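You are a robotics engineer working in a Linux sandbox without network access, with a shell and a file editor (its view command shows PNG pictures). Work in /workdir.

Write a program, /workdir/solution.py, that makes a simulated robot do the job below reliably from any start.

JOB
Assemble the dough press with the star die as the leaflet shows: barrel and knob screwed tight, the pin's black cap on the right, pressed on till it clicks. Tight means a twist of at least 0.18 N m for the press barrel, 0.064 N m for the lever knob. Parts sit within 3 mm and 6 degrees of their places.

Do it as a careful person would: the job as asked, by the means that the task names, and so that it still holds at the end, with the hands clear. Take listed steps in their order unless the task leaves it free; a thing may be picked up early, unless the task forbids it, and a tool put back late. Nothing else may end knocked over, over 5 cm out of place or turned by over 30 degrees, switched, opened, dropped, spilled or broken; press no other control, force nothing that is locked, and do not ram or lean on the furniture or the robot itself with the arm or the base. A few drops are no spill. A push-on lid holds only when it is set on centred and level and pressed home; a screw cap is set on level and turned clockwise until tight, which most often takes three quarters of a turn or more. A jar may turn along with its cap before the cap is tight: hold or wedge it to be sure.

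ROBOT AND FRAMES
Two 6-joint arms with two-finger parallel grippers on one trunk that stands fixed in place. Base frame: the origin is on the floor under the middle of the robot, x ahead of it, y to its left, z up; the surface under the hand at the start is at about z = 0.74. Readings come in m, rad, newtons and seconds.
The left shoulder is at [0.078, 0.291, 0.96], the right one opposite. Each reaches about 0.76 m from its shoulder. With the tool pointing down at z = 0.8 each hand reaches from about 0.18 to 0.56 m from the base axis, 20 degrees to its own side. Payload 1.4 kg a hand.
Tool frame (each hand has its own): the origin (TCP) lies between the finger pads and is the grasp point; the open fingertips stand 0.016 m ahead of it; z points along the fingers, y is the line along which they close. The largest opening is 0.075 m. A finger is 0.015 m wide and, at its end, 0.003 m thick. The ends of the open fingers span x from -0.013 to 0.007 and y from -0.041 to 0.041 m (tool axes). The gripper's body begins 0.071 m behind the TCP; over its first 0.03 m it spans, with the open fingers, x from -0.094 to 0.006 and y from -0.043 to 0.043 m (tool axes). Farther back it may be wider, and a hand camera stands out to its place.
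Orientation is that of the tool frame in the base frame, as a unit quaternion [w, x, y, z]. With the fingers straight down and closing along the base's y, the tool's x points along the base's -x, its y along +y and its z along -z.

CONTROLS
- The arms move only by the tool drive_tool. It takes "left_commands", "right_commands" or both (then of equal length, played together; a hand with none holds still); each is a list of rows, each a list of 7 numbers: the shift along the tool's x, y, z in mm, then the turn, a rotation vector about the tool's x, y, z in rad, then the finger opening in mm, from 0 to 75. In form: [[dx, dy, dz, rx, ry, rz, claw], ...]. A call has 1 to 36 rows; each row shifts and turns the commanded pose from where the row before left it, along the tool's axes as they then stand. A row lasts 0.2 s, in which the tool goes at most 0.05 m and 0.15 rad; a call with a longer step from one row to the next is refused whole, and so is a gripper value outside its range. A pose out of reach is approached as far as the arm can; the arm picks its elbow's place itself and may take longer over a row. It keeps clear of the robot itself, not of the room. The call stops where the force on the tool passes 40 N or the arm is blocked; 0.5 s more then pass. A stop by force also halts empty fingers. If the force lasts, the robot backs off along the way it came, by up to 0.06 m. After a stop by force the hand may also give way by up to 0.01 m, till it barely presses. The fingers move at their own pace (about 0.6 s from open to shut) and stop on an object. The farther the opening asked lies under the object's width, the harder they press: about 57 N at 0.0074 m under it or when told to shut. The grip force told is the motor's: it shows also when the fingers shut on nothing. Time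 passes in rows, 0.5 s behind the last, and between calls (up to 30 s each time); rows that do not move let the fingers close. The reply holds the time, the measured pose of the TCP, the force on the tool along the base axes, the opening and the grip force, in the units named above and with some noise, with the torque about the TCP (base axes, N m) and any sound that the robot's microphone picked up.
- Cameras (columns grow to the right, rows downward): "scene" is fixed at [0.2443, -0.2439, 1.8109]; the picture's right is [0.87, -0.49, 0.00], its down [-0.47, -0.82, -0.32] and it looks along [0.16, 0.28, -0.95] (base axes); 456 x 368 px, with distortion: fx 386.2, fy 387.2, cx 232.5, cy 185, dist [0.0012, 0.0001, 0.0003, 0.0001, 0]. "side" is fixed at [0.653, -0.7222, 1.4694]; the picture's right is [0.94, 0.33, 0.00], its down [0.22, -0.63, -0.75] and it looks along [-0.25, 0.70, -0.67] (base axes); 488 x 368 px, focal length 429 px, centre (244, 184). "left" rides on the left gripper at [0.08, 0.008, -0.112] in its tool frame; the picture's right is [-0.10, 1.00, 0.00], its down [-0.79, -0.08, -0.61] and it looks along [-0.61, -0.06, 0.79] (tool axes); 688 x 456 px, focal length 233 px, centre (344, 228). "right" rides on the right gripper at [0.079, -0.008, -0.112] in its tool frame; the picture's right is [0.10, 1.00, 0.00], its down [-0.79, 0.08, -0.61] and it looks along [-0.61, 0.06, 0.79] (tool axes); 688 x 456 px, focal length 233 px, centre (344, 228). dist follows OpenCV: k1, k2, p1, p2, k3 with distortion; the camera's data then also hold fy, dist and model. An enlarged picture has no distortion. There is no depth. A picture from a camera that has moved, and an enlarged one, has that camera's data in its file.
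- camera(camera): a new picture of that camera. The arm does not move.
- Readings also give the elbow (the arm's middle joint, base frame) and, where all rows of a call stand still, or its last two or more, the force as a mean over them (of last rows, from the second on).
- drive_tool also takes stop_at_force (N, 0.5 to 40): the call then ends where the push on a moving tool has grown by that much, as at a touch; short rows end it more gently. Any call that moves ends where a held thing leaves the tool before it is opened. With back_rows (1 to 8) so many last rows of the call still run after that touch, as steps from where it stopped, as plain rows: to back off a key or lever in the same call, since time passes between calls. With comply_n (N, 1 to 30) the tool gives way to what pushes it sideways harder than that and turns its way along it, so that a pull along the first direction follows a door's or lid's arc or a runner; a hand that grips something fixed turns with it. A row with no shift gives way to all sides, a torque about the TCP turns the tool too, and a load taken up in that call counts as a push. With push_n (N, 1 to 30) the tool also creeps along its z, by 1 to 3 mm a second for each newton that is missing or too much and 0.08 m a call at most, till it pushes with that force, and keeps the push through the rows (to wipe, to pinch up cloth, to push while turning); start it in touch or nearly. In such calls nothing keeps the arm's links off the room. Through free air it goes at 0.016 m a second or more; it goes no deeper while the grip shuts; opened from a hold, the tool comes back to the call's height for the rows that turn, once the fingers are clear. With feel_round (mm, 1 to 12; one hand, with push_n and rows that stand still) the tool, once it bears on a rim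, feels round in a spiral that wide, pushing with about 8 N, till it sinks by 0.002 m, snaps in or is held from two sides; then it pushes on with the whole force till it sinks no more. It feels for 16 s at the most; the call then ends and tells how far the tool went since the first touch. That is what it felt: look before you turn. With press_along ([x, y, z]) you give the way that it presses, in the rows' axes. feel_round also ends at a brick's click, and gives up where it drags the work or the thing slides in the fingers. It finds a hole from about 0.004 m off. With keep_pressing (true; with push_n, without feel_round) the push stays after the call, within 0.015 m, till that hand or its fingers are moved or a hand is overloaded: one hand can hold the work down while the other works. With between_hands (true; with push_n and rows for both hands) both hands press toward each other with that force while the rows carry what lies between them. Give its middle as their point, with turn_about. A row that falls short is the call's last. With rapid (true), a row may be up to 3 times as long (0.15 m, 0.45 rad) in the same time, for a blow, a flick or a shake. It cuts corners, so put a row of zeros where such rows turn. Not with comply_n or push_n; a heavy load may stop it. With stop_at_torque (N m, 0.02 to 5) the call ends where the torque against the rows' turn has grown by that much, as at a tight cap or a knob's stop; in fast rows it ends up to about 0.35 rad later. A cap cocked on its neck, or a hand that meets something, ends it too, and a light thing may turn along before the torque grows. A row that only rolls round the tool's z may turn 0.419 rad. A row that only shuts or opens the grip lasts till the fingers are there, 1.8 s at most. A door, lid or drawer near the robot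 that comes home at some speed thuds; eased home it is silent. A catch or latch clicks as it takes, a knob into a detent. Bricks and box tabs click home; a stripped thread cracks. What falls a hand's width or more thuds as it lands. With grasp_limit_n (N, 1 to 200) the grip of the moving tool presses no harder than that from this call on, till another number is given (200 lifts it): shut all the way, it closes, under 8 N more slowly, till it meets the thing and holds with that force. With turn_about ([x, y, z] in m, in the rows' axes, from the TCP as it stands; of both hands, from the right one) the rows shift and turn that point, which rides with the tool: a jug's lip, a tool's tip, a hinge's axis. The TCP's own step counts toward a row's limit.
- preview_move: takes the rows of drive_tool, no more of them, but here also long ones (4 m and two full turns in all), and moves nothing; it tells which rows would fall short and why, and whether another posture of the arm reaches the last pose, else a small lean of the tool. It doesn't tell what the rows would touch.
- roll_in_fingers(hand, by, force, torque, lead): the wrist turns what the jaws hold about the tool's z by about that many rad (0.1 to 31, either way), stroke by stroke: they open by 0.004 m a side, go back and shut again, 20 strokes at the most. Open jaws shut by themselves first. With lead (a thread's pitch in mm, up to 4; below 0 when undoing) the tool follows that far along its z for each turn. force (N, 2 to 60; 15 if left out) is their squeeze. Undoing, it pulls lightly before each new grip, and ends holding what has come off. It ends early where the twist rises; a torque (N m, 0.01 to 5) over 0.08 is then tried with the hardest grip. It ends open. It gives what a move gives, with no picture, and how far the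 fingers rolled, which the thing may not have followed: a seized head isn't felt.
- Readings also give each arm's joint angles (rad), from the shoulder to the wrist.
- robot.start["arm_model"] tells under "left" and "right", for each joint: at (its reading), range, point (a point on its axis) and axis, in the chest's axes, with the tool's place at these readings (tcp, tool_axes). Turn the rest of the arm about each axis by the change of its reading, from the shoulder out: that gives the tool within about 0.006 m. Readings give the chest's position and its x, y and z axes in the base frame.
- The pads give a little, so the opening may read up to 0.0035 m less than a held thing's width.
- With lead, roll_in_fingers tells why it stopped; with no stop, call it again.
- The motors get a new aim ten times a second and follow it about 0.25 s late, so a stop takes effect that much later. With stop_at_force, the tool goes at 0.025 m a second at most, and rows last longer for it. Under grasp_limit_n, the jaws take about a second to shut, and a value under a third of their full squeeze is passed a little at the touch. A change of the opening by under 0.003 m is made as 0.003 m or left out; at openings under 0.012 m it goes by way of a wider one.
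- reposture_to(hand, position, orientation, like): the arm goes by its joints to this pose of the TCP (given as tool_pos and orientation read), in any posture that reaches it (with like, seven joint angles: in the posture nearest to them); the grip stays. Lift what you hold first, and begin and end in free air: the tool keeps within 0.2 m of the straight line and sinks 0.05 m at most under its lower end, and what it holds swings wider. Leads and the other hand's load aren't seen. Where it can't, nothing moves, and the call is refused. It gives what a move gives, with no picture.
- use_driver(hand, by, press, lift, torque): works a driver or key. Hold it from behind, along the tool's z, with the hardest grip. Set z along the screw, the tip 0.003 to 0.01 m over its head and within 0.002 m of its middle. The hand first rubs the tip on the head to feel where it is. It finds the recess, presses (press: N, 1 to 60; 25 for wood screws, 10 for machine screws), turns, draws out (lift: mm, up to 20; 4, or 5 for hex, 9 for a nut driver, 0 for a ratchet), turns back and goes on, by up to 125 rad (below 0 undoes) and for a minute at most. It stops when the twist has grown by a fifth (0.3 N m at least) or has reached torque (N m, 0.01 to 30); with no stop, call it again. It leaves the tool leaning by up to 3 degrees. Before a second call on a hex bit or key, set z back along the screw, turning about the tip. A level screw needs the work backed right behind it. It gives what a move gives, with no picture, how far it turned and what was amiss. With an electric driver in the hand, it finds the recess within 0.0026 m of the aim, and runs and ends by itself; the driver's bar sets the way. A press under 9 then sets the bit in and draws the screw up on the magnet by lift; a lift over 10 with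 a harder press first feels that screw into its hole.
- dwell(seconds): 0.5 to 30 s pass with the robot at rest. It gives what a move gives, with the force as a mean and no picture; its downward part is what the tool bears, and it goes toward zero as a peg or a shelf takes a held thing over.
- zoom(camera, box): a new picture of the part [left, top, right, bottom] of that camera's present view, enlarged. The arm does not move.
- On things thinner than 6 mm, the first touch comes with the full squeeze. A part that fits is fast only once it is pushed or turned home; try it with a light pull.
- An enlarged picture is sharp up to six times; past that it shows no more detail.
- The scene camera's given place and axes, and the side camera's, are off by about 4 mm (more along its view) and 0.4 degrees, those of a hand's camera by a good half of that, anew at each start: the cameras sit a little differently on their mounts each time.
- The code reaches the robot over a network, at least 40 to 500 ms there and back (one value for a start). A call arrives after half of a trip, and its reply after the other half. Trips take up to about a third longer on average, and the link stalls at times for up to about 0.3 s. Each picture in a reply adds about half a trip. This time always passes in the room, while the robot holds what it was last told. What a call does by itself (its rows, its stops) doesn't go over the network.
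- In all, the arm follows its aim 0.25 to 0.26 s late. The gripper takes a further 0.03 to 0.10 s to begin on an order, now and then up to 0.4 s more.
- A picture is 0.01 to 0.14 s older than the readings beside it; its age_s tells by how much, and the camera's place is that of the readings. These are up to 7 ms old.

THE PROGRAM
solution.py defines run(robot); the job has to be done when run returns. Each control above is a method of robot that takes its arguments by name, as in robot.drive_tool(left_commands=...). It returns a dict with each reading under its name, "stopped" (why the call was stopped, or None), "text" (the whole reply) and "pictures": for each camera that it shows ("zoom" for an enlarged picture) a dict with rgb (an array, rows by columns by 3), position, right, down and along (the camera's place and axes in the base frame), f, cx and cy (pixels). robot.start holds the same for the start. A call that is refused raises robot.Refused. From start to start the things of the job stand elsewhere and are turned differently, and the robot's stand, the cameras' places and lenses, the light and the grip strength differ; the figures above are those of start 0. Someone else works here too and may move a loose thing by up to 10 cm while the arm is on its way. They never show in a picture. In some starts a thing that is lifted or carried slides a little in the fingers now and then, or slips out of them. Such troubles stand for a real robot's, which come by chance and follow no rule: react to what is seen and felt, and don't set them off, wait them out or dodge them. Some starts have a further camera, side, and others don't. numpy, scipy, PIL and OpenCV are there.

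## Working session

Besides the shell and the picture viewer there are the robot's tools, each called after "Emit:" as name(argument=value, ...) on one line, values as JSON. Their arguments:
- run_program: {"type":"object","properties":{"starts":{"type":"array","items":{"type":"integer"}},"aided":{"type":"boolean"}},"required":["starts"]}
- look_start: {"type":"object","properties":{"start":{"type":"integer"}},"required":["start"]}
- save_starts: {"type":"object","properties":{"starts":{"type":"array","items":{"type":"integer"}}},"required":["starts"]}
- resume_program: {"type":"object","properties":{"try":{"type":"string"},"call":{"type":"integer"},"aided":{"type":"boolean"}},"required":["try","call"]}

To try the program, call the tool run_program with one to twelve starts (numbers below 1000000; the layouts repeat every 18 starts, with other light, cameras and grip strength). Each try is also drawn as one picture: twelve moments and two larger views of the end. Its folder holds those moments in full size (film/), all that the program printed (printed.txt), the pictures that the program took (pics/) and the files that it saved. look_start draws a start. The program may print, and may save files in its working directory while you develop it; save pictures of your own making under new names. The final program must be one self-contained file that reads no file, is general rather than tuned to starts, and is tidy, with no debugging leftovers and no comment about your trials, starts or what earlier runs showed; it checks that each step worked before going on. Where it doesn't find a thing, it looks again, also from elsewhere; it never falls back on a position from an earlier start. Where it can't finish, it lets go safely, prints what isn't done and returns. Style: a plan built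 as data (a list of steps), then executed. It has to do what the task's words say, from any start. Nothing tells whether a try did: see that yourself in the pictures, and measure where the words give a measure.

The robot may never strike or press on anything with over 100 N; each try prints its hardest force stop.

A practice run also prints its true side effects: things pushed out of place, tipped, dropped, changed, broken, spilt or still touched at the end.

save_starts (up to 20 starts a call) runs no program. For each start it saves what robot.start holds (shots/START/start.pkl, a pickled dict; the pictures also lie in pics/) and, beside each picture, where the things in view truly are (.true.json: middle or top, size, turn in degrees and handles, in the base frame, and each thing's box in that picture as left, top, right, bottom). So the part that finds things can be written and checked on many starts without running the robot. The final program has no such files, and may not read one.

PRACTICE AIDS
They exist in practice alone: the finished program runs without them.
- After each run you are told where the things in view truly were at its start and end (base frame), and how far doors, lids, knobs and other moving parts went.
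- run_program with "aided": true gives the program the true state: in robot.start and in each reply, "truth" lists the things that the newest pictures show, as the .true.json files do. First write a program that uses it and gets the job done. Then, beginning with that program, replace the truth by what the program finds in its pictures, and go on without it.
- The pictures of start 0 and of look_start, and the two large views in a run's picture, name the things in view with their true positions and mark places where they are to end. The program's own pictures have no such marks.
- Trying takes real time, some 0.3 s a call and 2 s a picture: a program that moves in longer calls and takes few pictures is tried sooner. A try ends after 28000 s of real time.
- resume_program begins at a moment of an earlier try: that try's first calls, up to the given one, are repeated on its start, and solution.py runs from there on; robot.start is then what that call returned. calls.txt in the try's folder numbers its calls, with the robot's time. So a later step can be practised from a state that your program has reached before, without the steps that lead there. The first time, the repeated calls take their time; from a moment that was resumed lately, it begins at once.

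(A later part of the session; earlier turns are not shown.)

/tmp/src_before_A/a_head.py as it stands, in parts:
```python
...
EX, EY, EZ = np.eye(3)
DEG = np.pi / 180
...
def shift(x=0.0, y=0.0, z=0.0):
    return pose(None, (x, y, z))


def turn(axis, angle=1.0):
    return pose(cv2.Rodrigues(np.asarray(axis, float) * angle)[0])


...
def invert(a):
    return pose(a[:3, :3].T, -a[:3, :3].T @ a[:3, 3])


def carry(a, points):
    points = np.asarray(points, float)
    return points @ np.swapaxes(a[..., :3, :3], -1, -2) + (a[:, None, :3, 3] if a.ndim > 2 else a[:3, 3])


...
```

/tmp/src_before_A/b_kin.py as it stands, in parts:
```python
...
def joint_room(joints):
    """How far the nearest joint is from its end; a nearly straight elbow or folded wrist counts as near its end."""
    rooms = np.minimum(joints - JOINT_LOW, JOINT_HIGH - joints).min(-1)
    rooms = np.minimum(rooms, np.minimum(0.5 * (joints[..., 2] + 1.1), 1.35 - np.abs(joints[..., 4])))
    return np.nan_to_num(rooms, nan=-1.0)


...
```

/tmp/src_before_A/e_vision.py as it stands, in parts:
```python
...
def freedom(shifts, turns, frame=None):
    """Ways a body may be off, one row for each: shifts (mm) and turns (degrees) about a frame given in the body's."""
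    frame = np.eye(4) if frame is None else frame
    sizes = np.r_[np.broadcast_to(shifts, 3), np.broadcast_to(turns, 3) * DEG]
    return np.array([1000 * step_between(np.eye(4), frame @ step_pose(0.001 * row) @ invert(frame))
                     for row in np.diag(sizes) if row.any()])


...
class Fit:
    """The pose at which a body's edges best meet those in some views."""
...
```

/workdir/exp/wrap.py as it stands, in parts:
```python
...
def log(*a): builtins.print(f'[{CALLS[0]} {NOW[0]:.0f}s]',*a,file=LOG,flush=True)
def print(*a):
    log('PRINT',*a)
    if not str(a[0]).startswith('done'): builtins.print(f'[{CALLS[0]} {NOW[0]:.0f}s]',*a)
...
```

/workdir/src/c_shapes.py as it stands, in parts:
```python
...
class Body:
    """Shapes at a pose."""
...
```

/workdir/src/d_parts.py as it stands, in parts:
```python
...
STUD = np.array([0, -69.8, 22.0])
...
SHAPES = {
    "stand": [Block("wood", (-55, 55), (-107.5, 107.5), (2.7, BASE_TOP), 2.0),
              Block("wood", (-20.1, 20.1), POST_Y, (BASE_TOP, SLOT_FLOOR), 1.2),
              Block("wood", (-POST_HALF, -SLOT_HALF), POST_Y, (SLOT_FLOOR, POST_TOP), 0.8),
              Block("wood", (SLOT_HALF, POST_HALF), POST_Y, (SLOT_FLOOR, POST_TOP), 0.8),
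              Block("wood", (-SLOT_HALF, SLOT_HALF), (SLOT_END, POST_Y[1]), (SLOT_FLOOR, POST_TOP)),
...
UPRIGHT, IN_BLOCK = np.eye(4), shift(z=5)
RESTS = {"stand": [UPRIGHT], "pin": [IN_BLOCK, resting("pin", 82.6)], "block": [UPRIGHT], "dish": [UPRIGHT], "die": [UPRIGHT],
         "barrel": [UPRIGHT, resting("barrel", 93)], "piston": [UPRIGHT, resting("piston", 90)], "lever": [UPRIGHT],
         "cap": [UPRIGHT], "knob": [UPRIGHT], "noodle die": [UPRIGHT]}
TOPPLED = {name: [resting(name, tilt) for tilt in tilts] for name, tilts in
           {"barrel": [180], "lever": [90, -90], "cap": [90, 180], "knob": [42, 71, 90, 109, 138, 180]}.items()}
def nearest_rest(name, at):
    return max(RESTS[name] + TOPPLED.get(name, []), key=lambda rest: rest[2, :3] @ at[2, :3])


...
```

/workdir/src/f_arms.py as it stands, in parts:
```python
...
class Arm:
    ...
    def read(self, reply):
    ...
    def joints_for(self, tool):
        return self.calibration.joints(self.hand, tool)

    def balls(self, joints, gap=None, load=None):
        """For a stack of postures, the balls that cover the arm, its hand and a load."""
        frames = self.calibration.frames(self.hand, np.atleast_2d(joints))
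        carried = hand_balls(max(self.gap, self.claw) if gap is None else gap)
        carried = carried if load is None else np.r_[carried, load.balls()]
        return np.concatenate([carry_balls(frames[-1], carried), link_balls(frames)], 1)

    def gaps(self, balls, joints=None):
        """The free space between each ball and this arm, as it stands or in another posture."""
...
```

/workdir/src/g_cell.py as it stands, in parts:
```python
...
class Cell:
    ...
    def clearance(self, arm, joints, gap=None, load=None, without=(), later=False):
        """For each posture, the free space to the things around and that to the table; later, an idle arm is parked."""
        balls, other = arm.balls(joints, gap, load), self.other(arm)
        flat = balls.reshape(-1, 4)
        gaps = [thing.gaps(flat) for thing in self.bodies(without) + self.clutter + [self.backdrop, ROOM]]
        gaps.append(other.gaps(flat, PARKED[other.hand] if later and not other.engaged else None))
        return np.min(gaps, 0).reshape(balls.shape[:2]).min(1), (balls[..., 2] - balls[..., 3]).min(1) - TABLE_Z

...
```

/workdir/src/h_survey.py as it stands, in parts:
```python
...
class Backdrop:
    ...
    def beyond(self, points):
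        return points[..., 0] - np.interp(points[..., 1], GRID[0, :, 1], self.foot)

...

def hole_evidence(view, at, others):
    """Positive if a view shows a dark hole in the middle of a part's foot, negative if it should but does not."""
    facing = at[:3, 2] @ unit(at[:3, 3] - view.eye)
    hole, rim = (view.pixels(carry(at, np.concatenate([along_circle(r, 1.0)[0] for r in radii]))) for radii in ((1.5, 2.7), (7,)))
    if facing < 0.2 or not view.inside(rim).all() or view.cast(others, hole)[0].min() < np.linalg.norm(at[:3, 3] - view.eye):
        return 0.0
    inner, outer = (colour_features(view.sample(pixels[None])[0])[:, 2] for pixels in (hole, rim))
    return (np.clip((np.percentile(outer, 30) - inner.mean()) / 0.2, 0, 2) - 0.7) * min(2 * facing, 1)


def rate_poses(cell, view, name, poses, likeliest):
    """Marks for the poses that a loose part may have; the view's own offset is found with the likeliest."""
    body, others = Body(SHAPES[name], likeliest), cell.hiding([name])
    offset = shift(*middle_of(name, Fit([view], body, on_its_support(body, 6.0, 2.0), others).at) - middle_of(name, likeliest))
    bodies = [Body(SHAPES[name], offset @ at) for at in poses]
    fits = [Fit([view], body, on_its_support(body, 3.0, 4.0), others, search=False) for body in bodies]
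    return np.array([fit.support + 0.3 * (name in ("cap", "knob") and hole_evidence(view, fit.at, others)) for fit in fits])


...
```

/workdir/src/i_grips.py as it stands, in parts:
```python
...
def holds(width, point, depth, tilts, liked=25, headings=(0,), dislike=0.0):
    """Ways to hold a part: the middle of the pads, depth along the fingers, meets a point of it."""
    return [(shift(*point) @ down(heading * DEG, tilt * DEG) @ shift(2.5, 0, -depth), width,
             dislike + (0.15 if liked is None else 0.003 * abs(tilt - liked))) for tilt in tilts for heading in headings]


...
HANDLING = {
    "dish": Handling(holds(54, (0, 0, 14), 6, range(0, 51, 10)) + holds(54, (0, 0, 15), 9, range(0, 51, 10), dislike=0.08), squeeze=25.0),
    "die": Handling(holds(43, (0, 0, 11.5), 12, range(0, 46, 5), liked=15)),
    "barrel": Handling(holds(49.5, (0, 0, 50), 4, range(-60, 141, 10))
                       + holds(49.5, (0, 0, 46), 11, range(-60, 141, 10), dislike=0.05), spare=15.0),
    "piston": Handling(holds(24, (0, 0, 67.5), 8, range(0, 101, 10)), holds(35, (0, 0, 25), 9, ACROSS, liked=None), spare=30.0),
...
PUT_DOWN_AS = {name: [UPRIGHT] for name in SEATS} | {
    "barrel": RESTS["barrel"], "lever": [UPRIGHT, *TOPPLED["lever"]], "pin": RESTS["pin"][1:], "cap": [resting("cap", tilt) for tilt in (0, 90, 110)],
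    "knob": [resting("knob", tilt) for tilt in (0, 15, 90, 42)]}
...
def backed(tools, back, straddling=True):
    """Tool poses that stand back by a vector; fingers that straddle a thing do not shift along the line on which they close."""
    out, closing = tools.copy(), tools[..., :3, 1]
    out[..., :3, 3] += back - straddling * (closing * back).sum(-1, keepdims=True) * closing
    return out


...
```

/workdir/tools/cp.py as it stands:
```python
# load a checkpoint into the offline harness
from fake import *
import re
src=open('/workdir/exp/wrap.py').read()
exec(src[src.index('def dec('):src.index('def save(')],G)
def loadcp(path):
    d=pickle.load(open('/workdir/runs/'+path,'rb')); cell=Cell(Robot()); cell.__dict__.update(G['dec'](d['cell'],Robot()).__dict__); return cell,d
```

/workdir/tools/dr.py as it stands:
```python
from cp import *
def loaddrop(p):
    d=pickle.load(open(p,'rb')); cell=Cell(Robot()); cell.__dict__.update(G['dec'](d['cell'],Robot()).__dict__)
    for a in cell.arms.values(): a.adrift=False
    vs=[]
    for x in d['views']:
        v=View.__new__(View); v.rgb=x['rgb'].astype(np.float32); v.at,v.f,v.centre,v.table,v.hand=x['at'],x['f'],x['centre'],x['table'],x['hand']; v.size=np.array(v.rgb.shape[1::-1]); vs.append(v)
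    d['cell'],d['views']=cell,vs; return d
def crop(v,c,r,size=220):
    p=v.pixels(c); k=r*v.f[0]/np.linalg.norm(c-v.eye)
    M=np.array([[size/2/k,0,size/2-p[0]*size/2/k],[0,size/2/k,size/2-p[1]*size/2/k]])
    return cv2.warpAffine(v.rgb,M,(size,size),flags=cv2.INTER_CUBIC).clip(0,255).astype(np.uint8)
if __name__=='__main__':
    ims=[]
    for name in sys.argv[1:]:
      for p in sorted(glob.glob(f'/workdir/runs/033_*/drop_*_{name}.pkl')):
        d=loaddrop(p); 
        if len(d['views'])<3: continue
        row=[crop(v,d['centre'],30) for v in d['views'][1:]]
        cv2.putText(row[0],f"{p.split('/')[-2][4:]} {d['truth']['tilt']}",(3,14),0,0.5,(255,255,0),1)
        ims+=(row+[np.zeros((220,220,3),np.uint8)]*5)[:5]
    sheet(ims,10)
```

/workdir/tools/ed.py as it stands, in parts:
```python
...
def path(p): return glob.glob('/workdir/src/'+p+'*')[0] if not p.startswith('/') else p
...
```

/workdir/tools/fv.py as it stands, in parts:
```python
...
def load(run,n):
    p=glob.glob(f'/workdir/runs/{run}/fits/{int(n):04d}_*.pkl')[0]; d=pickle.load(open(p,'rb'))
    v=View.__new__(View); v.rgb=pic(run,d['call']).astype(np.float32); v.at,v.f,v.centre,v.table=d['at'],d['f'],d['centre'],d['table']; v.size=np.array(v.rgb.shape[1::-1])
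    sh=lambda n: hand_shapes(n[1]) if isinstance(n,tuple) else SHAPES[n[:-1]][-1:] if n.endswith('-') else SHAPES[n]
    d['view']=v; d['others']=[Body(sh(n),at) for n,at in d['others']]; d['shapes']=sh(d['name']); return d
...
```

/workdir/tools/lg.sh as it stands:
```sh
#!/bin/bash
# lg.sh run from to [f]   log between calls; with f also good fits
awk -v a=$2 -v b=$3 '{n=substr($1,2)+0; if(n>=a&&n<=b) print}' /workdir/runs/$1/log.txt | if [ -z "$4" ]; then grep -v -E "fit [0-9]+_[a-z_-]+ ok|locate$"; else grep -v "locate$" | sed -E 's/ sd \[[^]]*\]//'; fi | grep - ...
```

```bash
cd /workdir; tools/lg.sh 036_start2 255 272 | cut -c1-170 | head -40; echo; tools/lg.sh 036_start15 30 46 | cut -c1-170 | head -20; echo; tools/lg.sh 036_start15 143 262 | grep -v rate_poses | cut -c1-170 | head -70;  tools/lg.sh 036_start15 419 446 f | cut -c1-170; grep -h LAG runs/036_*/log.txt | cut -c1-170 | head -20
```

```text
[255 522s] TRUE-MOVE catch dish 5 mm to [491. 23. 771.] tilt 0
[256 529s] text: heard: thud
[256 529s] PRINT INJECTED DROP piston at [531. -87. 983.]
[256 529s] TROUBLE the right arm was stopped: the held thing has left the tool move<go<go<travel<approach<fetch<drop_in
[256 529s] PRINT trouble with 'put the piston in the barrel': the right arm was stopped: the held thing has left the tool
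[261 542s] LAG right [41. -8. 26. -9. 5. 39.] [[4.0, -9.0, 15.0, -10.0, -1.0, -2.0], [4.0, 14.0, 13.0, 10.0, 7.0, 3.0]] go
[263 542s] survey .. 
[264 542s] STEP 8 put the piston in the barrel cpu 22
[265 542s] plan_haul piston .. 
[265 542s] TROUBLE no way to take the piston fetch<drop_in
[265 542s] PRINT trouble with 'put the piston in the barrel': no way to take the piston
[268 549s] survey .. 
[268 549s] plan_haul piston .. 
[268 549s] plan_haul piston .. 
[268 549s] plan_haul piston .. 
[268 549s] plan_haul piston .. 
[268 549s] plan_haul piston .. 
[268 549s] plan_haul piston .. 
[269 549s] plan_haul piston .. 
[269 549s] plan_haul piston .. 
[269 549s] plan_haul piston .. 
[269 549s] plan_haul piston .. 
[269 549s] plan_haul piston .. 
[269 549s] plan_haul piston .. 
[269 549s] plan_haul piston .. 
[269 549s] plan_haul piston .. 
[269 549s] plan_haul piston .. 
[269 549s] plan_haul piston .. 
[269 549s] plan_haul piston .. 
[269 549s] plan_haul piston .. 
[269 549s] plan_haul piston .. 
[269 549s] plan_haul piston .. 
[269 549s] plan_haul piston .. 
[269 549s] plan_haul piston .. 
[269 549s] plan_haul piston .. 
[269 549s] plan_haul piston .. 
[269 549s] plan_haul piston .. 
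[269 549s] plan_haul piston .. 
[269 549s] plan_haul piston .. 
[269 549s] plan_haul piston .. 

[37 47s] true stand [505. 33. -96.] believed [513.1 20.56 -96.35]
[37 47s] STEP 2 find the parts cpu 5
[37 47s] true stand [505. 33. -96.] believed [513.1 20.56 -96.35]
[37 47s] STEP 3 set the stand where both hands reach it cpu 5
[39 47s] plan_haul die -> <die right hold 3 mark 0.64 rest (array([410., -300., 740.]), 0)> 
[40 54s] TRUE-MOVE star die 62 mm to [304. -39. 747.] tilt 0
[41 54s] TRUE-MOVE star die 11 mm to [300. -49. 747.] tilt 0
[41 54s] fit 0040_die BAD sup 0.00 cov 0.00 n 318 f 699 moved [0.1 -0.4 -0. 0. 0. 0.] sd [1.2 1.1 1.4 0.3 0.3 5.] sight
[42 54s] fit 0041_die BAD sup 0.00 cov 0.00 n 291 f 644 moved [0.4 1.2 0. 0. -0. -0.] sd [1.4 1.3 1.4 0.3 0.3 13.] sight
[42 54s] TROUBLE the die is not where it was see_loose<close_on<pick<set_aside<clear_away<place_stand
[42 54s] PRINT trouble with 'set the stand where both hands reach it': the die is not where it was

[143 213s] PRINT INJECTED DROP barrel at [482. -92. 860.]
[143 213s] TROUBLE the left arm was stopped: the held thing has left the tool move<go<go<travel<approach<fetch<drop_in
[143 213s] PRINT trouble with 'set the barrel on the neck': the left arm was stopped: the held thing has left the tool
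[151 223s] survey .. 
[152 223s] STEP 6 set the barrel on the neck cpu 22
[163 247s] examine barrel 
[163 247s] plan_haul barrel .. 
[163 247s] TROUBLE no way to take the barrel fetch<drop_in
[163 247s] PRINT trouble with 'set the barrel on the neck': no way to take the barrel
[169 258s] survey .. 
[169 258s] plan_haul barrel .. 
[169 258s] plan_haul barrel .. 
[169 258s] plan_haul barrel .. 
[169 258s] plan_haul barrel .. 
[169 258s] plan_haul barrel .. 
[169 258s] plan_haul barrel .. 
[169 258s] plan_haul barrel .. 
[170 258s] plan_haul barrel .. 
[170 258s] plan_haul barrel .. 
[170 258s] plan_haul barrel .. 
[170 258s] plan_haul barrel .. 
[170 258s] plan_haul barrel .. 
[170 258s] plan_haul barrel .. 
[170 258s] plan_haul barrel .. -> <barrel left hold 1 mark 0.47 rest None> 
[170 258s] plan_haul barrel .. -> <barrel left hold 1 mark 0.48 rest None> 
[170 258s] plan_haul barrel .. -> <barrel left hold 1 mark 0.45 rest None> 
[170 258s] plan_haul barrel .. -> <barrel left hold 1 mark 0.45 rest None> 
[171 258s] plan_haul knob -> <knob left hold 2 mark 0.61 rest (array([395., 195., 740.]), 0)> 
[180 287s] pick <knob left hold 2 mark 0.61 rest (array([395., 195., 740.]), 0)> 
[181 294s] text: heard: thud
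[181 294s] PRINT INJECTED DROP knob at [419. 5. 902.]
[181 294s] TROUBLE the left arm was stopped: the held thing has left the tool move<go<go<travel<approach<put_down<set_aside<clear_away<place_stand<make_room<recover
[181 294s] PRINT trouble with 'set the barrel on the neck': the left arm was stopped: the held thing has left the tool
[189 305s] survey .. 
[190 305s] STEP 6 set the barrel on the neck cpu 41
[197 320s] LAG right [-5. -29. 31. -22. 7. 10.] [[3.0, -6.0, -1.0, -3.0, 1.0, -1.0], [3.0, 12.0, 9.0, 9.0, 6.0, 5.0]] go
[200 321s] examine barrel 
[200 321s] plan_haul barrel .. 
[200 321s] TROUBLE no way to take the barrel fetch<drop_in
[200 321s] PRINT trouble with 'set the barrel on the neck': no way to take the barrel
[206 333s] survey .. 
[206 333s] plan_haul barrel .. 
[206 333s] plan_haul barrel .. 
[206 333s] plan_haul barrel .. 
[206 333s] plan_haul barrel .. 
[206 333s] plan_haul barrel .. 
[206 333s] plan_haul barrel .. 
[206 333s] plan_haul barrel .. 
[207 333s] plan_haul barrel .. 
[207 333s] plan_haul barrel .. 
[207 333s] plan_haul barrel .. 
[207 333s] plan_haul barrel .. -> <barrel left hold 1 mark 0.41 rest None> 
[207 333s] plan_haul barrel .. -> <barrel left hold 23 mark 0.38 rest None> 
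[207 333s] plan_haul barrel .. -> <barrel left hold 1 mark 0.43 rest None> 
[207 333s] plan_haul barrel .. 
[207 333s] plan_haul barrel .. -> <barrel left hold 1 mark 0.49 rest None> 
[216 363s] examine knob 
[216 363s] plan_haul knob -> <knob left hold 4 mark 0.58 rest (array([395., 195., 740.]), 0)> 
[225 384s] fit 0802_knob BAD sup 0.30 cov 0.83 n 294 f 1083 moved [2.4 0.8 -1.3 -0.1 -2. 0.] sd [0.4 0.1 0.1 0.4 0.7 0.7] see_load
[227 384s] pick <knob left hold 4 mark 0.58 rest (array([395., 195., 740.]), 0)> 
[229 394s] fit 0805_knob BAD sup 0.41 cov 0.79 n 275 f 1096 moved [1. -0. -0.2 1.2 -3. -0.] sd [0.4 0.1 0.1 0.4 0.7 0.7] see_load
[239 405s] fit 0808_knob BAD sup 0.34 cov 0.87 n 221 f 699 moved [-9.3 1.8 -0.7 0. -0. 0.1] sd [0.3 0.1 0.2 0.2 0.2 5.] sight
[240 405s] put_down <knob left hold 4 mark 0.58 rest (array([395., 195., 740.]), 0)> 
[241 405s] plan_haul barrel .. 
[241 405s] plan_haul barrel .. 
[241 405s] plan_haul barrel .. 
[241 405s] plan_haul barrel .. -> <barrel left hold 1 mark 0.44 rest None> 
[241 405s] plan_haul barrel .. -> <barrel left hold 22 mark 0.43 rest None> 
[241 405s] plan_haul barrel .. -> <barrel left hold 23 mark 0.39 rest None> 
[241 405s] plan_haul barrel .. -> <barrel right hold 2 mark 0.42 rest None> 
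[419 714s] fit 0873_lever ok sup 0.94 cov 0.92 n 162 f 346 moved [0.2 -0.3 -2. 0.4 -0.1 -0.1] see_load
[419 714s] pick <lever left hold 7 mark 0.54 rest (array([485., 255., 740.]), 0)> 
[420 719s] PRINT INJECTED DROP lever at [443. 252. 823.]
[420 719s] TROUBLE the left arm was stopped: the held thing has left the tool move<go<go<travel<approach<put_down<fetch<lay_lever
[420 719s] PRINT trouble with 'lay the lever in the slot': the left arm was stopped: the held thing has left the tool
[428 730s] survey .. 
[429 730s] STEP 9 lay the lever in the slot cpu 93
[432 736s] fit 0895_lever ok sup 0.89 cov 0.89 n 400 f 607 moved [0. -3. -4.6 0.8 0. -0.] rate_poses
[432 736s] fit 0896_lever BAD sup 0.42 cov 0.55 n 446 f 607 moved [-2.7 0.4 0. 0. 0. -0.8] rate_poses
[432 736s] fit 0897_lever ok sup 0.42 cov 0.62 n 403 f 607 moved [2.7 -0.5 0. -0. -0. -0.8] rate_poses
[432 736s] fit 0898_lever ok sup 0.89 cov 0.89 n 400 f 607 moved [0. 0.1 -0. 0.8 0. -0.] rate_poses
[432 736s] fit 0899_lever ok sup 0.82 cov 0.61 n 422 f 607 moved [0. 0.2 0. 0.7 0. -0.] rate_poses
[432 736s] fit 0900_lever ok sup 0.81 cov 0.60 n 462 f 607 moved [0. -0.1 0. -0.8 0. -0.] rate_poses
[432 736s] fit 0901_lever ok sup 0.89 cov 0.89 n 370 f 607 moved [0. -0.1 -0. -0.8 0. -0.] rate_poses
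[434 740s] fit 0902_lever ok sup 0.88 cov 0.77 n 319 f 697 moved [0. 4.9 -2.3 1.5 0. -0.] rate_poses
[434 740s] fit 0903_lever BAD sup 0.31 cov 0.52 n 366 f 697 moved [3.2 -0.9 0. 0. 0. -1.3] rate_poses
[434 740s] fit 0904_lever BAD sup 0.34 cov 0.66 n 298 f 697 moved [-3.2 0.9 0. -0. -0. -1.2] rate_poses
[434 740s] fit 0905_lever ok sup 0.88 cov 0.77 n 319 f 697 moved [0. 0.3 0. 1.5 -0. -0.] rate_poses
[434 740s] fit 0906_lever ok sup 0.87 cov 0.77 n 258 f 697 moved [0. 0.3 0. 1.5 0. -0.] rate_poses
[434 740s] fit 0907_lever ok sup 0.87 cov 0.71 n 306 f 697 moved [0. -0.3 0. -1.5 0. -0.] rate_poses
[434 740s] fit 0908_lever ok sup 0.88 cov 0.69 n 277 f 697 moved [0. -0.3 0. -1.5 0. -0.] rate_poses
[436 743s] fit 0909_lever ok sup 0.79 cov 0.93 n 370 f 654 moved [0. -1.2 -0.4 0.8 0. -0.] rate_poses
[436 743s] fit 0910_lever ok sup 0.50 cov 0.67 n 419 f 654 moved [-2.9 0.2 0. 0. 0. -0.8] rate_poses
[436 743s] fit 0911_lever ok sup 0.54 cov 0.76 n 409 f 654 moved [3. -0.2 0. -0. -0. -0.8] rate_poses
[436 743s] fit 0912_lever ok sup 0.79 cov 0.93 n 369 f 654 moved [0. 0.2 -0. 0.8 0. -0.] rate_poses
[436 743s] fit 0913_lever ok sup 0.74 cov 0.67 n 433 f 654 moved [0. 0.1 0. 0.8 -0. -0.] rate_poses
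[436 743s] fit 0914_lever ok sup 0.74 cov 0.68 n 414 f 654 moved [0. -0.2 0. -0.8 -0. -0.] rate_poses
[436 743s] fit 0915_lever ok sup 0.79 cov 0.93 n 382 f 654 moved [0. -0.2 -0. -0.8 0. -0.] rate_poses
[438 747s] fit 0916_lever ok sup 0.81 cov 0.77 n 387 f 564 moved [0. -6.4 -3.9 0.4 0. -0.] rate_poses
[438 747s] fit 0917_lever ok sup 0.65 cov 0.60 n 426 f 564 moved [-2.5 0.1 0. 0. 0. -0.3] rate_poses
[438 747s] fit 0918_lever ok sup 0.66 cov 0.70 n 340 f 564 moved [2.4 -0.1 0. -0. -0. -0.3] rate_poses
[438 747s] fit 0919_lever ok sup 0.81 cov 0.74 n 387 f 564 moved [0. 0. -0. 0.4 0. -0.] rate_poses
[438 747s] fit 0920_lever ok sup 0.80 cov 0.69 n 317 f 564 moved [0. 0.1 0. 0.4 0. -0.] rate_poses
[438 747s] fit 0921_lever ok sup 0.75 cov 0.59 n 422 f 564 moved [0. -0.1 0. -0.4 0. -0.] rate_poses
[438 747s] fit 0922_lever ok sup 0.78 cov 0.80 n 321 f 564 moved [0. -0. -0. -0.4 0. -0.] rate_poses
[438 747s] examine lever 
[438 747s] plan_haul lever .. -> <lever left hold 70 mark 0.35 rest (array([485., 255., 740.]), 0)> 
[441 760s] fit 0923_lever ok sup 0.89 cov 0.93 n 389 f 610 moved [2.1 0.6 0.5 1.2 0.3 -0.2] sight
[444 764s] fit 0924_lever ok sup 0.90 cov 0.93 n 366 f 438 moved [1.5 -0. 0.2 0.1 0.2 -0.1] sight
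[445 765s] TROUBLE the fingers missed the lever close_on<pick<fetch<lay_lever
[445 765s] PRINT trouble with 'lay the lever in the slot': the fingers missed the lever
[197 320s]   LAG right [ -5. -29.  31. -22.   7.  10.] [[3.0, -6.0, -1.0, -3.0, 1.0, -1.0], [3.0, 12.0, 9.0, 9.0, 6.0, 5.0]] go
[262 447s]   LAG left [  4.  24. -38.  22.  -6.  -7.] [[1.0, 0.0, -5.0, 0.0, -0.0, 2.0], [2.0, 10.0, 5.0, 5.0, 4.0, 3.0]] go
[337 590s]   LAG left [ -2.  22. -31.  22.   9.  -5.] [[-1.0, 3.0, -12.0, 5.0, 3.0, 2.0], [2.0, 13.0, 8.0, 8.0, 6.0, 5.0]] screw_tight
[347 606s]   LAG left [ -5.  24. -32.  24.  12.  -3.] [[-0.0, 4.0, -14.0, 7.0, 3.0, 2.0], [2.0, 14.0, 10.0, 9.0, 6.0, 5.0]] screw_tight
[506 882s]   LAG right [  7.  -4.  14. -32.  14.  16.] [[5.0, -11.0, 4.0, -0.0, 2.0, 2.0], [5.0, 11.0, 6.0, 6.0, 7.0, 8.0]] go
[131 255s]   LAG right [ -4.   9.  -1. -36.  -0.   4.] [[1.0, 1.0, 1.0, 3.0, 1.0, -2.0], [5.0, 12.0, 9.0, 7.0, 5.0, 4.0]] settle
[187 378s]   LAG left [ -4.  23. -31.  25.  11.  -9.] [[-1.0, -2.0, -5.0, 0.0, 2.0, -1.0], [3.0, 13.0, 10.0, 11.0, 6.0, 6.0]] screw_tight
[245 502s]   LAG right [  4.   4.  37. -32.  -7.  -4.] [[2.0, 0.0, 3.0, -0.0, 1.0, -2.0], [4.0, 12.0, 8.0, 10.0, 5.0, 4.0]] settle
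[246 504s]   LAG right [  9.  -4.  32. -22.  -9.  -2.] [[3.0, -2.0, 10.0, -2.0, 1.0, -2.0], [4.0, 11.0, 14.0, 11.0, 5.0, 3.0]] glide
[249 510s]   LAG right [  5. -23.  34. -26.  -2.  -2.] [[4.0, -9.0, 13.0, -8.0, -1.0, -2.0], [4.0, 14.0, 11.0, 8.0, 7.0, 3.0]] glide
[261 542s]   LAG right [41. -8. 26. -9.  5. 39.] [[4.0, -9.0, 15.0, -10.0, -1.0, -2.0], [4.0, 14.0, 13.0, 10.0, 7.0, 3.0]] go
[278 590s]   LAG right [ 35.   8.  -5. -10.  -2.  33.] [[4.0, -9.0, 15.0, -10.0, -1.0, -2.0], [4.0, 14.0, 13.0, 10.0, 7.0, 3.0]] go
```

View /workdir/runs/036_start2/film.png

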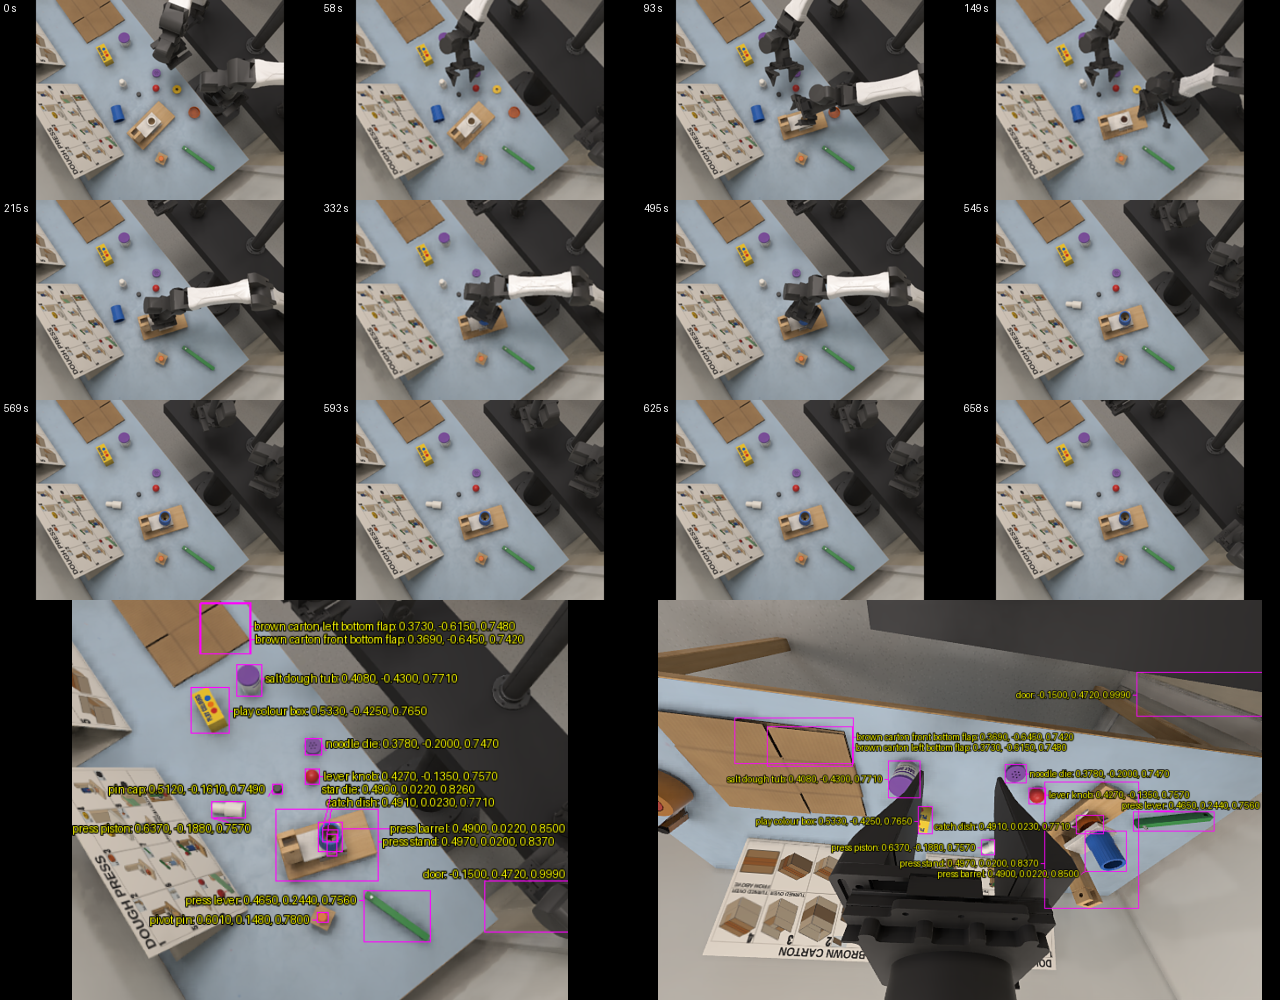

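```bash
cd /workdir; cat > tools/t26.py <<'E'
from cp import *
cell,d=loadcp(sys.argv[1]); name=sys.argv[2]
at=cell.loose[name]; print(at[:3,3],at[:3,2],cell.backdrop.beyond(at[None,:3,3]))
h=HANDLING[name]; tools=at@h.rolls[None]@h.holds[:,None]; flat=tools.reshape(-1,4,4)
for arm in cell.arms.values():
    P=[arm.joints_for(backed(flat,h.lift*EZ*s)) for s in (0,.4,1)]
    room=np.min([joint_room(p) for p in P],0); ok=np.flatnonzero(room>0.0)
    print(arm.hand,len(ok))
    if not len(ok): continue
    C=[cell.clearance(arm,p[ok],h.wide,later=True) for p in P]
    ar=np.min([c[0] for c in C],0); ab=np.min([c[1] for c in C],0)
    for i in np.argsort(-np.minimum(ar,ab))[:12]:
        b=arm.balls(P[0][ok[i]],h.wide)[0]
        th={n:Body(SHAPES[n],a).gaps(b).min() for n,a in {**cell.loose,'stand':cell.stand}.items()}|{'back':cell.backdrop.gaps(b).min(),'clutter':min([c.gaps(b).min() for c in cell.clutter]+[25])}
        print('  ',divmod(ok[i],len(h.rolls)),f'room {room[ok[i]]:.2f} around {ar[i]:.1f} above {ab[i]:.1f}',min(th,key=th.get))
E
tools/py t26.py 036_start2/tp_265.pkl piston;  tools/py t26.py 036_start15/tp_163.pkl barrel; tools/py fv.py 036_start15 4 0.5 895 902 909 916 923 924
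```

```text
[ 606.29 -159.27  757.4 ] [ 0.75 -0.66  0.  ] [-115.71]
left 0
right 56
   (np.int64(23), np.int64(0)) room 0.26 around 9.6 above 6.8 piston
   (np.int64(22), np.int64(11)) room 0.02 around 7.6 above 1.8 cap
   (np.int64(19), np.int64(23)) room 0.18 around 9.6 above 1.1 piston
   (np.int64(21), np.int64(23)) room 0.37 around 9.6 above -0.1 piston
   (np.int64(23), np.int64(23)) room 0.48 around 9.6 above -0.6 piston
   (np.int64(17), np.int64(22)) room 0.20 around 9.6 above -3.7 piston
   (np.int64(22), np.int64(10)) room 0.06 around -1.2 above -4.6 cap
   (np.int64(19), np.int64(22)) room 0.42 around 9.6 above -5.2 piston
   (np.int64(10), np.int64(22)) room 0.20 around 9.7 above -5.6 piston
   (np.int64(21), np.int64(22)) room 0.54 around 9.6 above -6.3 piston
   (np.int64(23), np.int64(22)) room 0.61 around 9.6 above -6.8 piston
   (np.int64(17), np.int64(21)) room 0.38 around 9.6 above -8.8 piston
[650.4   36.04 768.21] [-0.98  0.19 -0.05] [-21.6]
left 183
   (np.int64(21), np.int64(11)) room 0.33 around -3.5 above 8.4 pin
   (np.int64(0), np.int64(11)) room 0.33 around -7.3 above 2.6 pin
   (np.int64(22), np.int64(11)) room 0.48 around -9.3 above 7.9 stand
   (np.int64(1), np.int64(11)) room 0.48 around -9.9 above 2.7 stand
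   (np.int64(21), np.int64(12)) room 0.25 around -12.7 above 17.3 stand
   (np.int64(0), np.int64(10)) room 0.37 around -13.7 above -4.5 block
   (np.int64(0), np.int64(12)) room 0.25 around -13.8 above 11.2 stand
   (np.int64(1), np.int64(10)) room 0.51 around -14.0 above -4.3 pin
   (np.int64(21), np.int64(10)) room 0.37 around -14.4 above 0.8 pin
   (np.int64(22), np.int64(10)) room 0.52 around -14.5 above 0.3 block
   (np.int64(23), np.int64(10)) room 0.61 around -15.6 above 0.1 stand
   (np.int64(23), np.int64(11)) room 0.59 around -17.3 above 6.6 stand
right 227
   (np.int64(36), np.int64(5)) room 0.04 around -20.8 above -19.8 stand
   (np.int64(23), np.int64(12)) room 0.02 around -21.1 above 7.2 stand
   (np.int64(0), np.int64(16)) room 0.45 around -22.0 above -12.1 stand
   (np.int64(2), np.int64(12)) room 0.02 around -22.6 above 2.8 stand
   (np.int64(21), np.int64(16)) room 0.46 around -25.1 above -9.1 stand
   (np.int64(15), np.int64(5)) room 0.05 around -25.6 above -21.8 stand
   (np.int64(35), np.int64(5)) room 0.14 around -26.1 above -20.4 stand
   (np.int64(14), np.int64(5)) room 0.15 around -26.2 above -22.3 stand
   (np.int64(21), np.int64(17)) room 0.46 around -13.6 above -26.4 stand
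   (np.int64(3), np.int64(12)) room 0.22 around -26.9 above -24.4 stand
   (np.int64(22), np.int64(15)) room 0.47 around -27.3 above -5.6 stand
   (np.int64(34), np.int64(5)) room 0.20 around -27.4 above -21.6 stand
```

View /workdir/view/a.png

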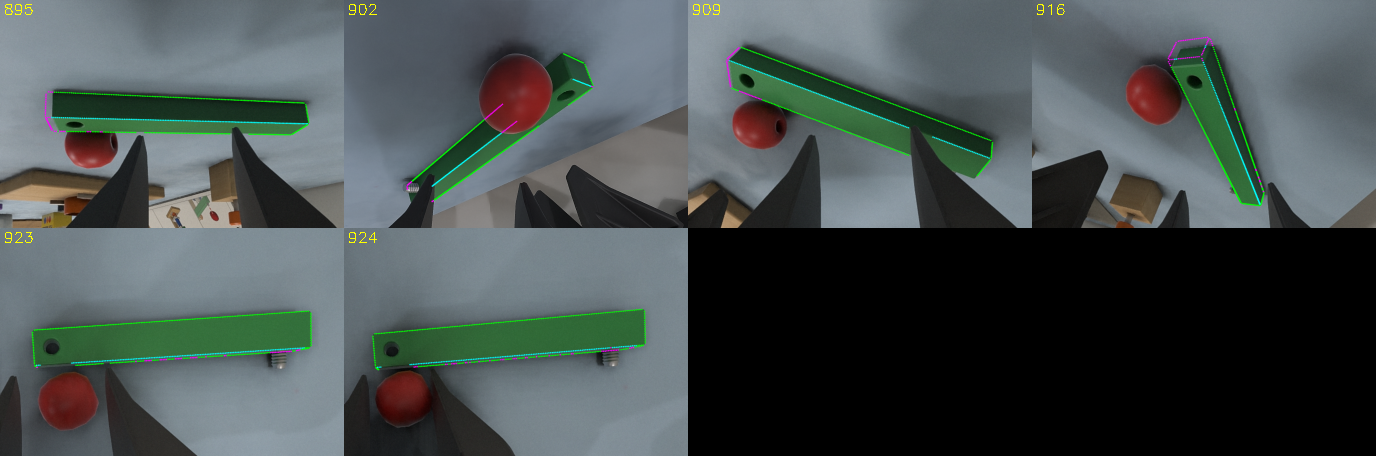

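```bash
cd /workdir; cat tools/fv.py; tools/lg.sh 036_start15 207 227 f | grep -E "rate_poses" | awk '{print $1}' | uniq -c; tools/lg.sh 036_start15 207 227 f | grep -E "rate_poses" | awk '!s[$1]++' | cut -c1-100;  tools/lg.sh 036_start15 216 240 f | grep -v rate_poses | cut -c1-150; python3 - <<'E'
import pickle
for n in (200,):
    d=pickle.load(open(f'/workdir/runs/036_start15/tp_{n}.pkl','rb')); print(d['truth']['lever knob'])
E
```

```text
# fv.py run cols scale fitnumbers/callnumbers(c123)... -> view/a.png
from bp import *
import sys
def load(run,n):
    p=glob.glob(f'/workdir/runs/{run}/fits/{int(n):04d}_*.pkl')[0]; d=pickle.load(open(p,'rb'))
    v=View.__new__(View); v.rgb=pic(run,d['call']).astype(np.float32); v.at,v.f,v.centre,v.table=d['at'],d['f'],d['centre'],d['table']; v.size=np.array(v.rgb.shape[1::-1])
    sh=lambda n: hand_shapes(n[1]) if isinstance(n,tuple) else SHAPES[n[:-1]][-1:] if n.endswith('-') else SHAPES[n]
    d['view']=v; d['others']=[Body(sh(n),at) for n,at in d['others']]; d['shapes']=sh(d['name']); return d
def pic(run,call):
    files=sorted((f for f in glob.glob(f'/workdir/runs/{run}/pics/*.png') if '/000_' not in f),key=lambda f:int(f.split('/')[-1].split('_')[0]))
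    calls=[int(l.split()[0]) for l in open(f'/workdir/runs/{run}/calls.txt') if l.split()[-1] in('zoom','camera')]
    calls=calls[len(calls)-len(files):]
    return np.array(Image.open(files[calls.index(call)]).convert('RGB'))
if __name__=='__main__':
    run=sys.argv[1]; ims=[]; k=float(sys.argv[3])
    for a in sys.argv[4:]:
        if '_' in a: run=a; continue
        if a[0]=='c': im=pic(run,int(a[1:]))
        else: d=load(run,a); im=draw(d['view'],[Body(d['shapes'],d['result'])],d['others'],1)
        im=cv2.resize(im,None,fx=k,fy=k,interpolation=cv2.INTER_AREA); cv2.putText(im,a,(3,14),0,0.5,(255,255,0),1); ims.append(im)
    sheet(ims,int(sys.argv[2]))
    153 [210
    153 [212
    153 [214
    153 [216
[210 348s] fit 0188_knob ok sup 0.56 cov 0.95 n 107 f 699 moved [-2.4 3.9 2.1 -0. -0. -0.] rate_pose
[212 353s] fit 0341_knob ok sup 0.95 cov 0.95 n 131 f 699 moved [-0.6 -2.2 -0.5 1. 0. -1.1] rate_pos
[214 357s] fit 0494_knob ok sup 0.72 cov 0.95 n 113 f 699 moved [0.1 -4. 0.1 -0.9 -0. 1.] rate_poses
[216 363s] fit 0647_knob ok sup 0.55 cov 0.86 n 126 f 697 moved [3.5 -4.1 3.2 0.2 0. -0.2] rate_pose
[216 363s] examine knob 
[216 363s] plan_haul knob -> <knob left hold 4 mark 0.58 rest (array([395., 195., 740.]), 0)> 
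[219 377s] fit 0800_knob ok sup 0.50 cov 0.90 n 177 f 699 moved [-2.5 -0.1 -2.5 -1.8 0. 2.] sight
[222 381s] fit 0801_knob ok sup 0.44 cov 0.86 n 211 f 697 moved [0.2 -0.6 0.7 -0.1 -0. 0.1] sight
[225 384s] fit 0802_knob BAD sup 0.30 cov 0.83 n 294 f 1083 moved [2.4 0.8 -1.3 -0.1 -2. 0.] see_load
[226 384s] fit 0803_knob ok sup 0.44 cov 0.89 n 232 f 793 moved [7.6 1.3 -1.9 0.8 -2.1 -0.] see_load
[227 384s] fit 0804_knob ok sup 0.47 cov 0.91 n 136 f 454 moved [8.1 1.3 -2.2 0.4 -1.7 -0.] see_load
[227 384s] pick <knob left hold 4 mark 0.58 rest (array([395., 195., 740.]), 0)> 
[229 394s] fit 0805_knob BAD sup 0.41 cov 0.79 n 275 f 1096 moved [1. -0. -0.2 1.2 -3. -0.] see_load
[230 394s] fit 0806_knob ok sup 0.47 cov 0.83 n 236 f 798 moved [-1.2 -0.4 0.2 -0.1 1. -0.] see_load
[231 394s] fit 0807_knob ok sup 0.48 cov 0.86 n 148 f 501 moved [-0.5 -0.3 -0.1 -0.2 0.8 -0.] see_load
[239 405s] fit 0808_knob BAD sup 0.34 cov 0.87 n 221 f 699 moved [-9.3 1.8 -0.7 0. -0. 0.1] sight
[240 405s] fit 0809_knob ok sup 0.47 cov 0.80 n 175 f 548 moved [-14.5 3.7 0.4 0. -0. -0.3] sight
[240 405s] put_down <knob left hold 4 mark 0.58 rest (array([395., 195., 740.]), 0)> 
{'name': 'lever knob', 'centre': [0.367, -0.042, 0.758], 'size': [0.034, 0.034, 0.034], 'yaw': -112.0, 'tilt': 70, 'foot_top_z': [0.733, 0.782]}
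```

```bash
cd /workdir; tools/py fv.py 036_start15 4 0.5 188 341 494 647 800 801 803 809
```

```text
(no output)
```

View /workdir/view/a.png

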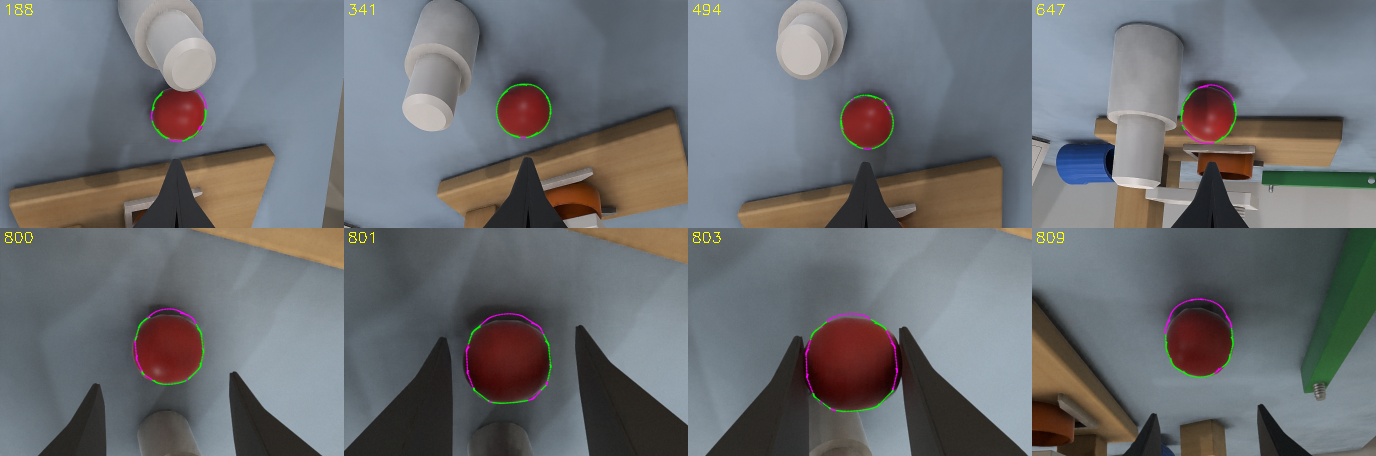

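```bash
cd /workdir; cat > /tmp/e1.py <<'E'
import sys; sys.path.insert(0,'/workdir/tools'); from ed import *
sub('i_grips','''"barrel": RESTS["barrel"], "lever"''','''"barrel": RESTS["barrel"], "piston": RESTS["piston"], "lever"''')
sub('h_survey','''def hole_evidence(view, at, others):
    """Positive if a view shows a dark hole in the middle of a part's foot, negative if it should but does not."""''','''HOLES = {"cap": [UPRIGHT], "knob": [UPRIGHT], "barrel": [],
         "lever": [shift(8 * side, 72, 11) @ turn(EY, -90 * DEG * side) for side in (1, -1)]}


def hole_evidence(view, at, others):
    """Positive if a view shows a dark hole that leads along a pose's z, negative if it should but does not."""''')
sub('h_survey','''def rate_poses(''','''def stud_evidence(view, at, others):
    """Positive if a view shows the stud of a lever at this pose, negative if it should but does not."""
    bar, stud = (Body([shape], at) for shape in SHAPES["lever"])
    fit = Fit([view], stud, freedom(0.7, 0), others + [bar], search=False)
    return (2 * fit.support - 0.8) * min(fit.count / 15, 1)


def rate_poses(''')
sub('h_survey','''    return np.array([fit.support + 0.3 * (name in ("cap", "knob") and hole_evidence(view, fit.at, others)) for fit in fits])''','''    return np.array([fit.support + 0.3 * sum(hole_evidence(view, fit.at @ hole, others) for hole in HOLES[name])
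                     + 0.3 * (name == "lever" and stud_evidence(view, fit.at, others)) for fit in fits])''')
E
python3 /tmp/e1.py; cat > tools/t27.py <<'E'
from fv import *
from dr import *
class C: pass
def test(views,found,hid):
    name='lever'; rests=RESTS[name]+TOPPLED[name]; spot=found@invert(nearest_rest(name,found))
    poses=[spot@turn(EZ,np.pi*i)@rest for rest in rests for i in range(2)]; tot=0
    for v,h in zip(views,hid):
        c=C(); c.hiding=lambda w:h; m=rate_poses(c,v,name,poses,found); tot=tot+m; print('  ',m)
    print(tot,tot.argmax(),'stud at',carry(poses[tot.argmax()],STUD+5*EZ).round())
import re
L=open('/workdir/runs/036_start15/log.txt').read()
ns={}
for m in re.finditer(r'\[(\d+) \d+s\]\s+fit (\d+)_lever .*rate_poses',L): ns.setdefault(int(m[1]),int(m[2]))
ns=list(ns.values())
for k in range(0,len(ns),4):
    ds=[load('036_start15',n) for n in ns[k:k+4]]
    test([d['view'] for d in ds],ds[0]['guess'],[d['others'] for d in ds])
for p in sorted(glob.glob('/workdir/runs/033_*/drop_*_lever.pkl')):
    d=loaddrop(p); cell=d['cell']; print(p,d['truth'],'lever' in cell.loose)
E
tools/py t27.py
```

```text
   [0.04 0.02 0.76 1.01 0.55 1.17]
   [0.12 0.33 0.88 0.87 0.8  0.94]
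   [0.11 0.33 0.79 1.07 0.66 1.18]
   [0.44 0.24 0.62 1.1  0.47 1.24]
[0.71 0.93 3.06 4.06 2.49 4.54] 5 stud at [509. 257. 748.]
   [ 0.09 -0.    0.7   0.98  0.55  1.13]
   [0.09 0.32 0.93 0.93 0.92 0.92]
   [0.38 0.35 0.61 1.08 0.47 1.26]
   [0.36 0.27 0.53 0.83 0.36 1.22]
[0.92 0.93 2.77 3.82 2.3  4.53] 5 stud at [509. 255. 748.]
   [ 0.04 -0.03  0.65  0.98  0.48  1.06]
   [-0.11  0.14  0.71  0.85  0.63  0.84]
   [0.17 0.34 0.57 1.04 0.5  1.18]
   [0.17 0.33 0.7  0.97 0.7  1.24]
[0.28 0.79 2.63 3.84 2.31 4.31] 5 stud at [509. 256. 748.]
   [ 0.1  -0.02  0.65  0.97  0.48  1.05]
   [0.13 0.39 0.9  0.9  0.82 0.97]
   [0.3  0.39 0.61 1.07 0.5  1.25]
   [ 0.2  -0.03  0.7   1.1   0.61  1.07]
[0.74 0.72 2.86 4.04 2.41 4.34] 5 stud at [509. 256. 748.]
   [ 0.06 -0.01  0.74  1.    0.57  1.14]
   [-0.11  0.1   0.73  0.87  0.65  0.93]
   [0.43 0.35 0.63 1.07 0.52 1.25]
   [ 0.04 -0.01  0.71  1.04  0.51  1.44]
[0.42 0.44 2.81 3.98 2.26 4.76] 5 stud at [509. 256. 748.]
   [ 0.07 -0.01  0.78  0.98  0.58  1.16]
   [-0.12  0.1   0.78  0.92  0.7   1.03]
   [0.12 0.32 0.81 1.08 0.64 1.2 ]
   [0.28 0.21 0.58 1.06 0.41 1.13]
[0.35 0.62 2.95 4.05 2.33 4.52] 5 stud at [509. 257. 748.]
/workdir/runs/033_start0/drop_2_lever.pkl {'name': 'press lever', 'centre': [0.541, 0.211, 0.748], 'size': [0.016, 0.168, 0.033], 'yaw': -30.0, 'tilt': 90, 'foot_top_z': [0.74, 0.756]} False
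/workdir/runs/033_start2/drop_3_lever.pkl {'name': 'press lever', 'centre': [0.459, 0.243, 0.756], 'size': [0.016, 0.168, 0.033], 'yaw': 16.0, 'tilt': 0, 'foot_top_z': [0.74, 0.773]} True
/workdir/runs/033_start5/drop_3_lever.pkl {'name': 'press lever', 'centre': [0.349, 0.335, 0.756], 'size': [0.016, 0.168, 0.033], 'yaw': 91.0, 'tilt': 0, 'foot_top_z': [0.74, 0.773]} True
/workdir/runs/033_start7/drop_3_lever.pkl {'name': 'press lever', 'centre': [0.423, 0.331, 0.756], 'size': [0.016, 0.168, 0.033], 'yaw': 27.0, 'tilt': 0, 'foot_top_z': [0.74, 0.773]} True
/workdir/runs/033_start9/drop_5_lever.pkl {'name': 'press lever', 'centre': [0.509, 0.251, 0.756], 'size': [0.016, 0.168, 0.033], 'yaw': -104.0, 'tilt': 0, 'foot_top_z': [0.74, 0.773]} True
```

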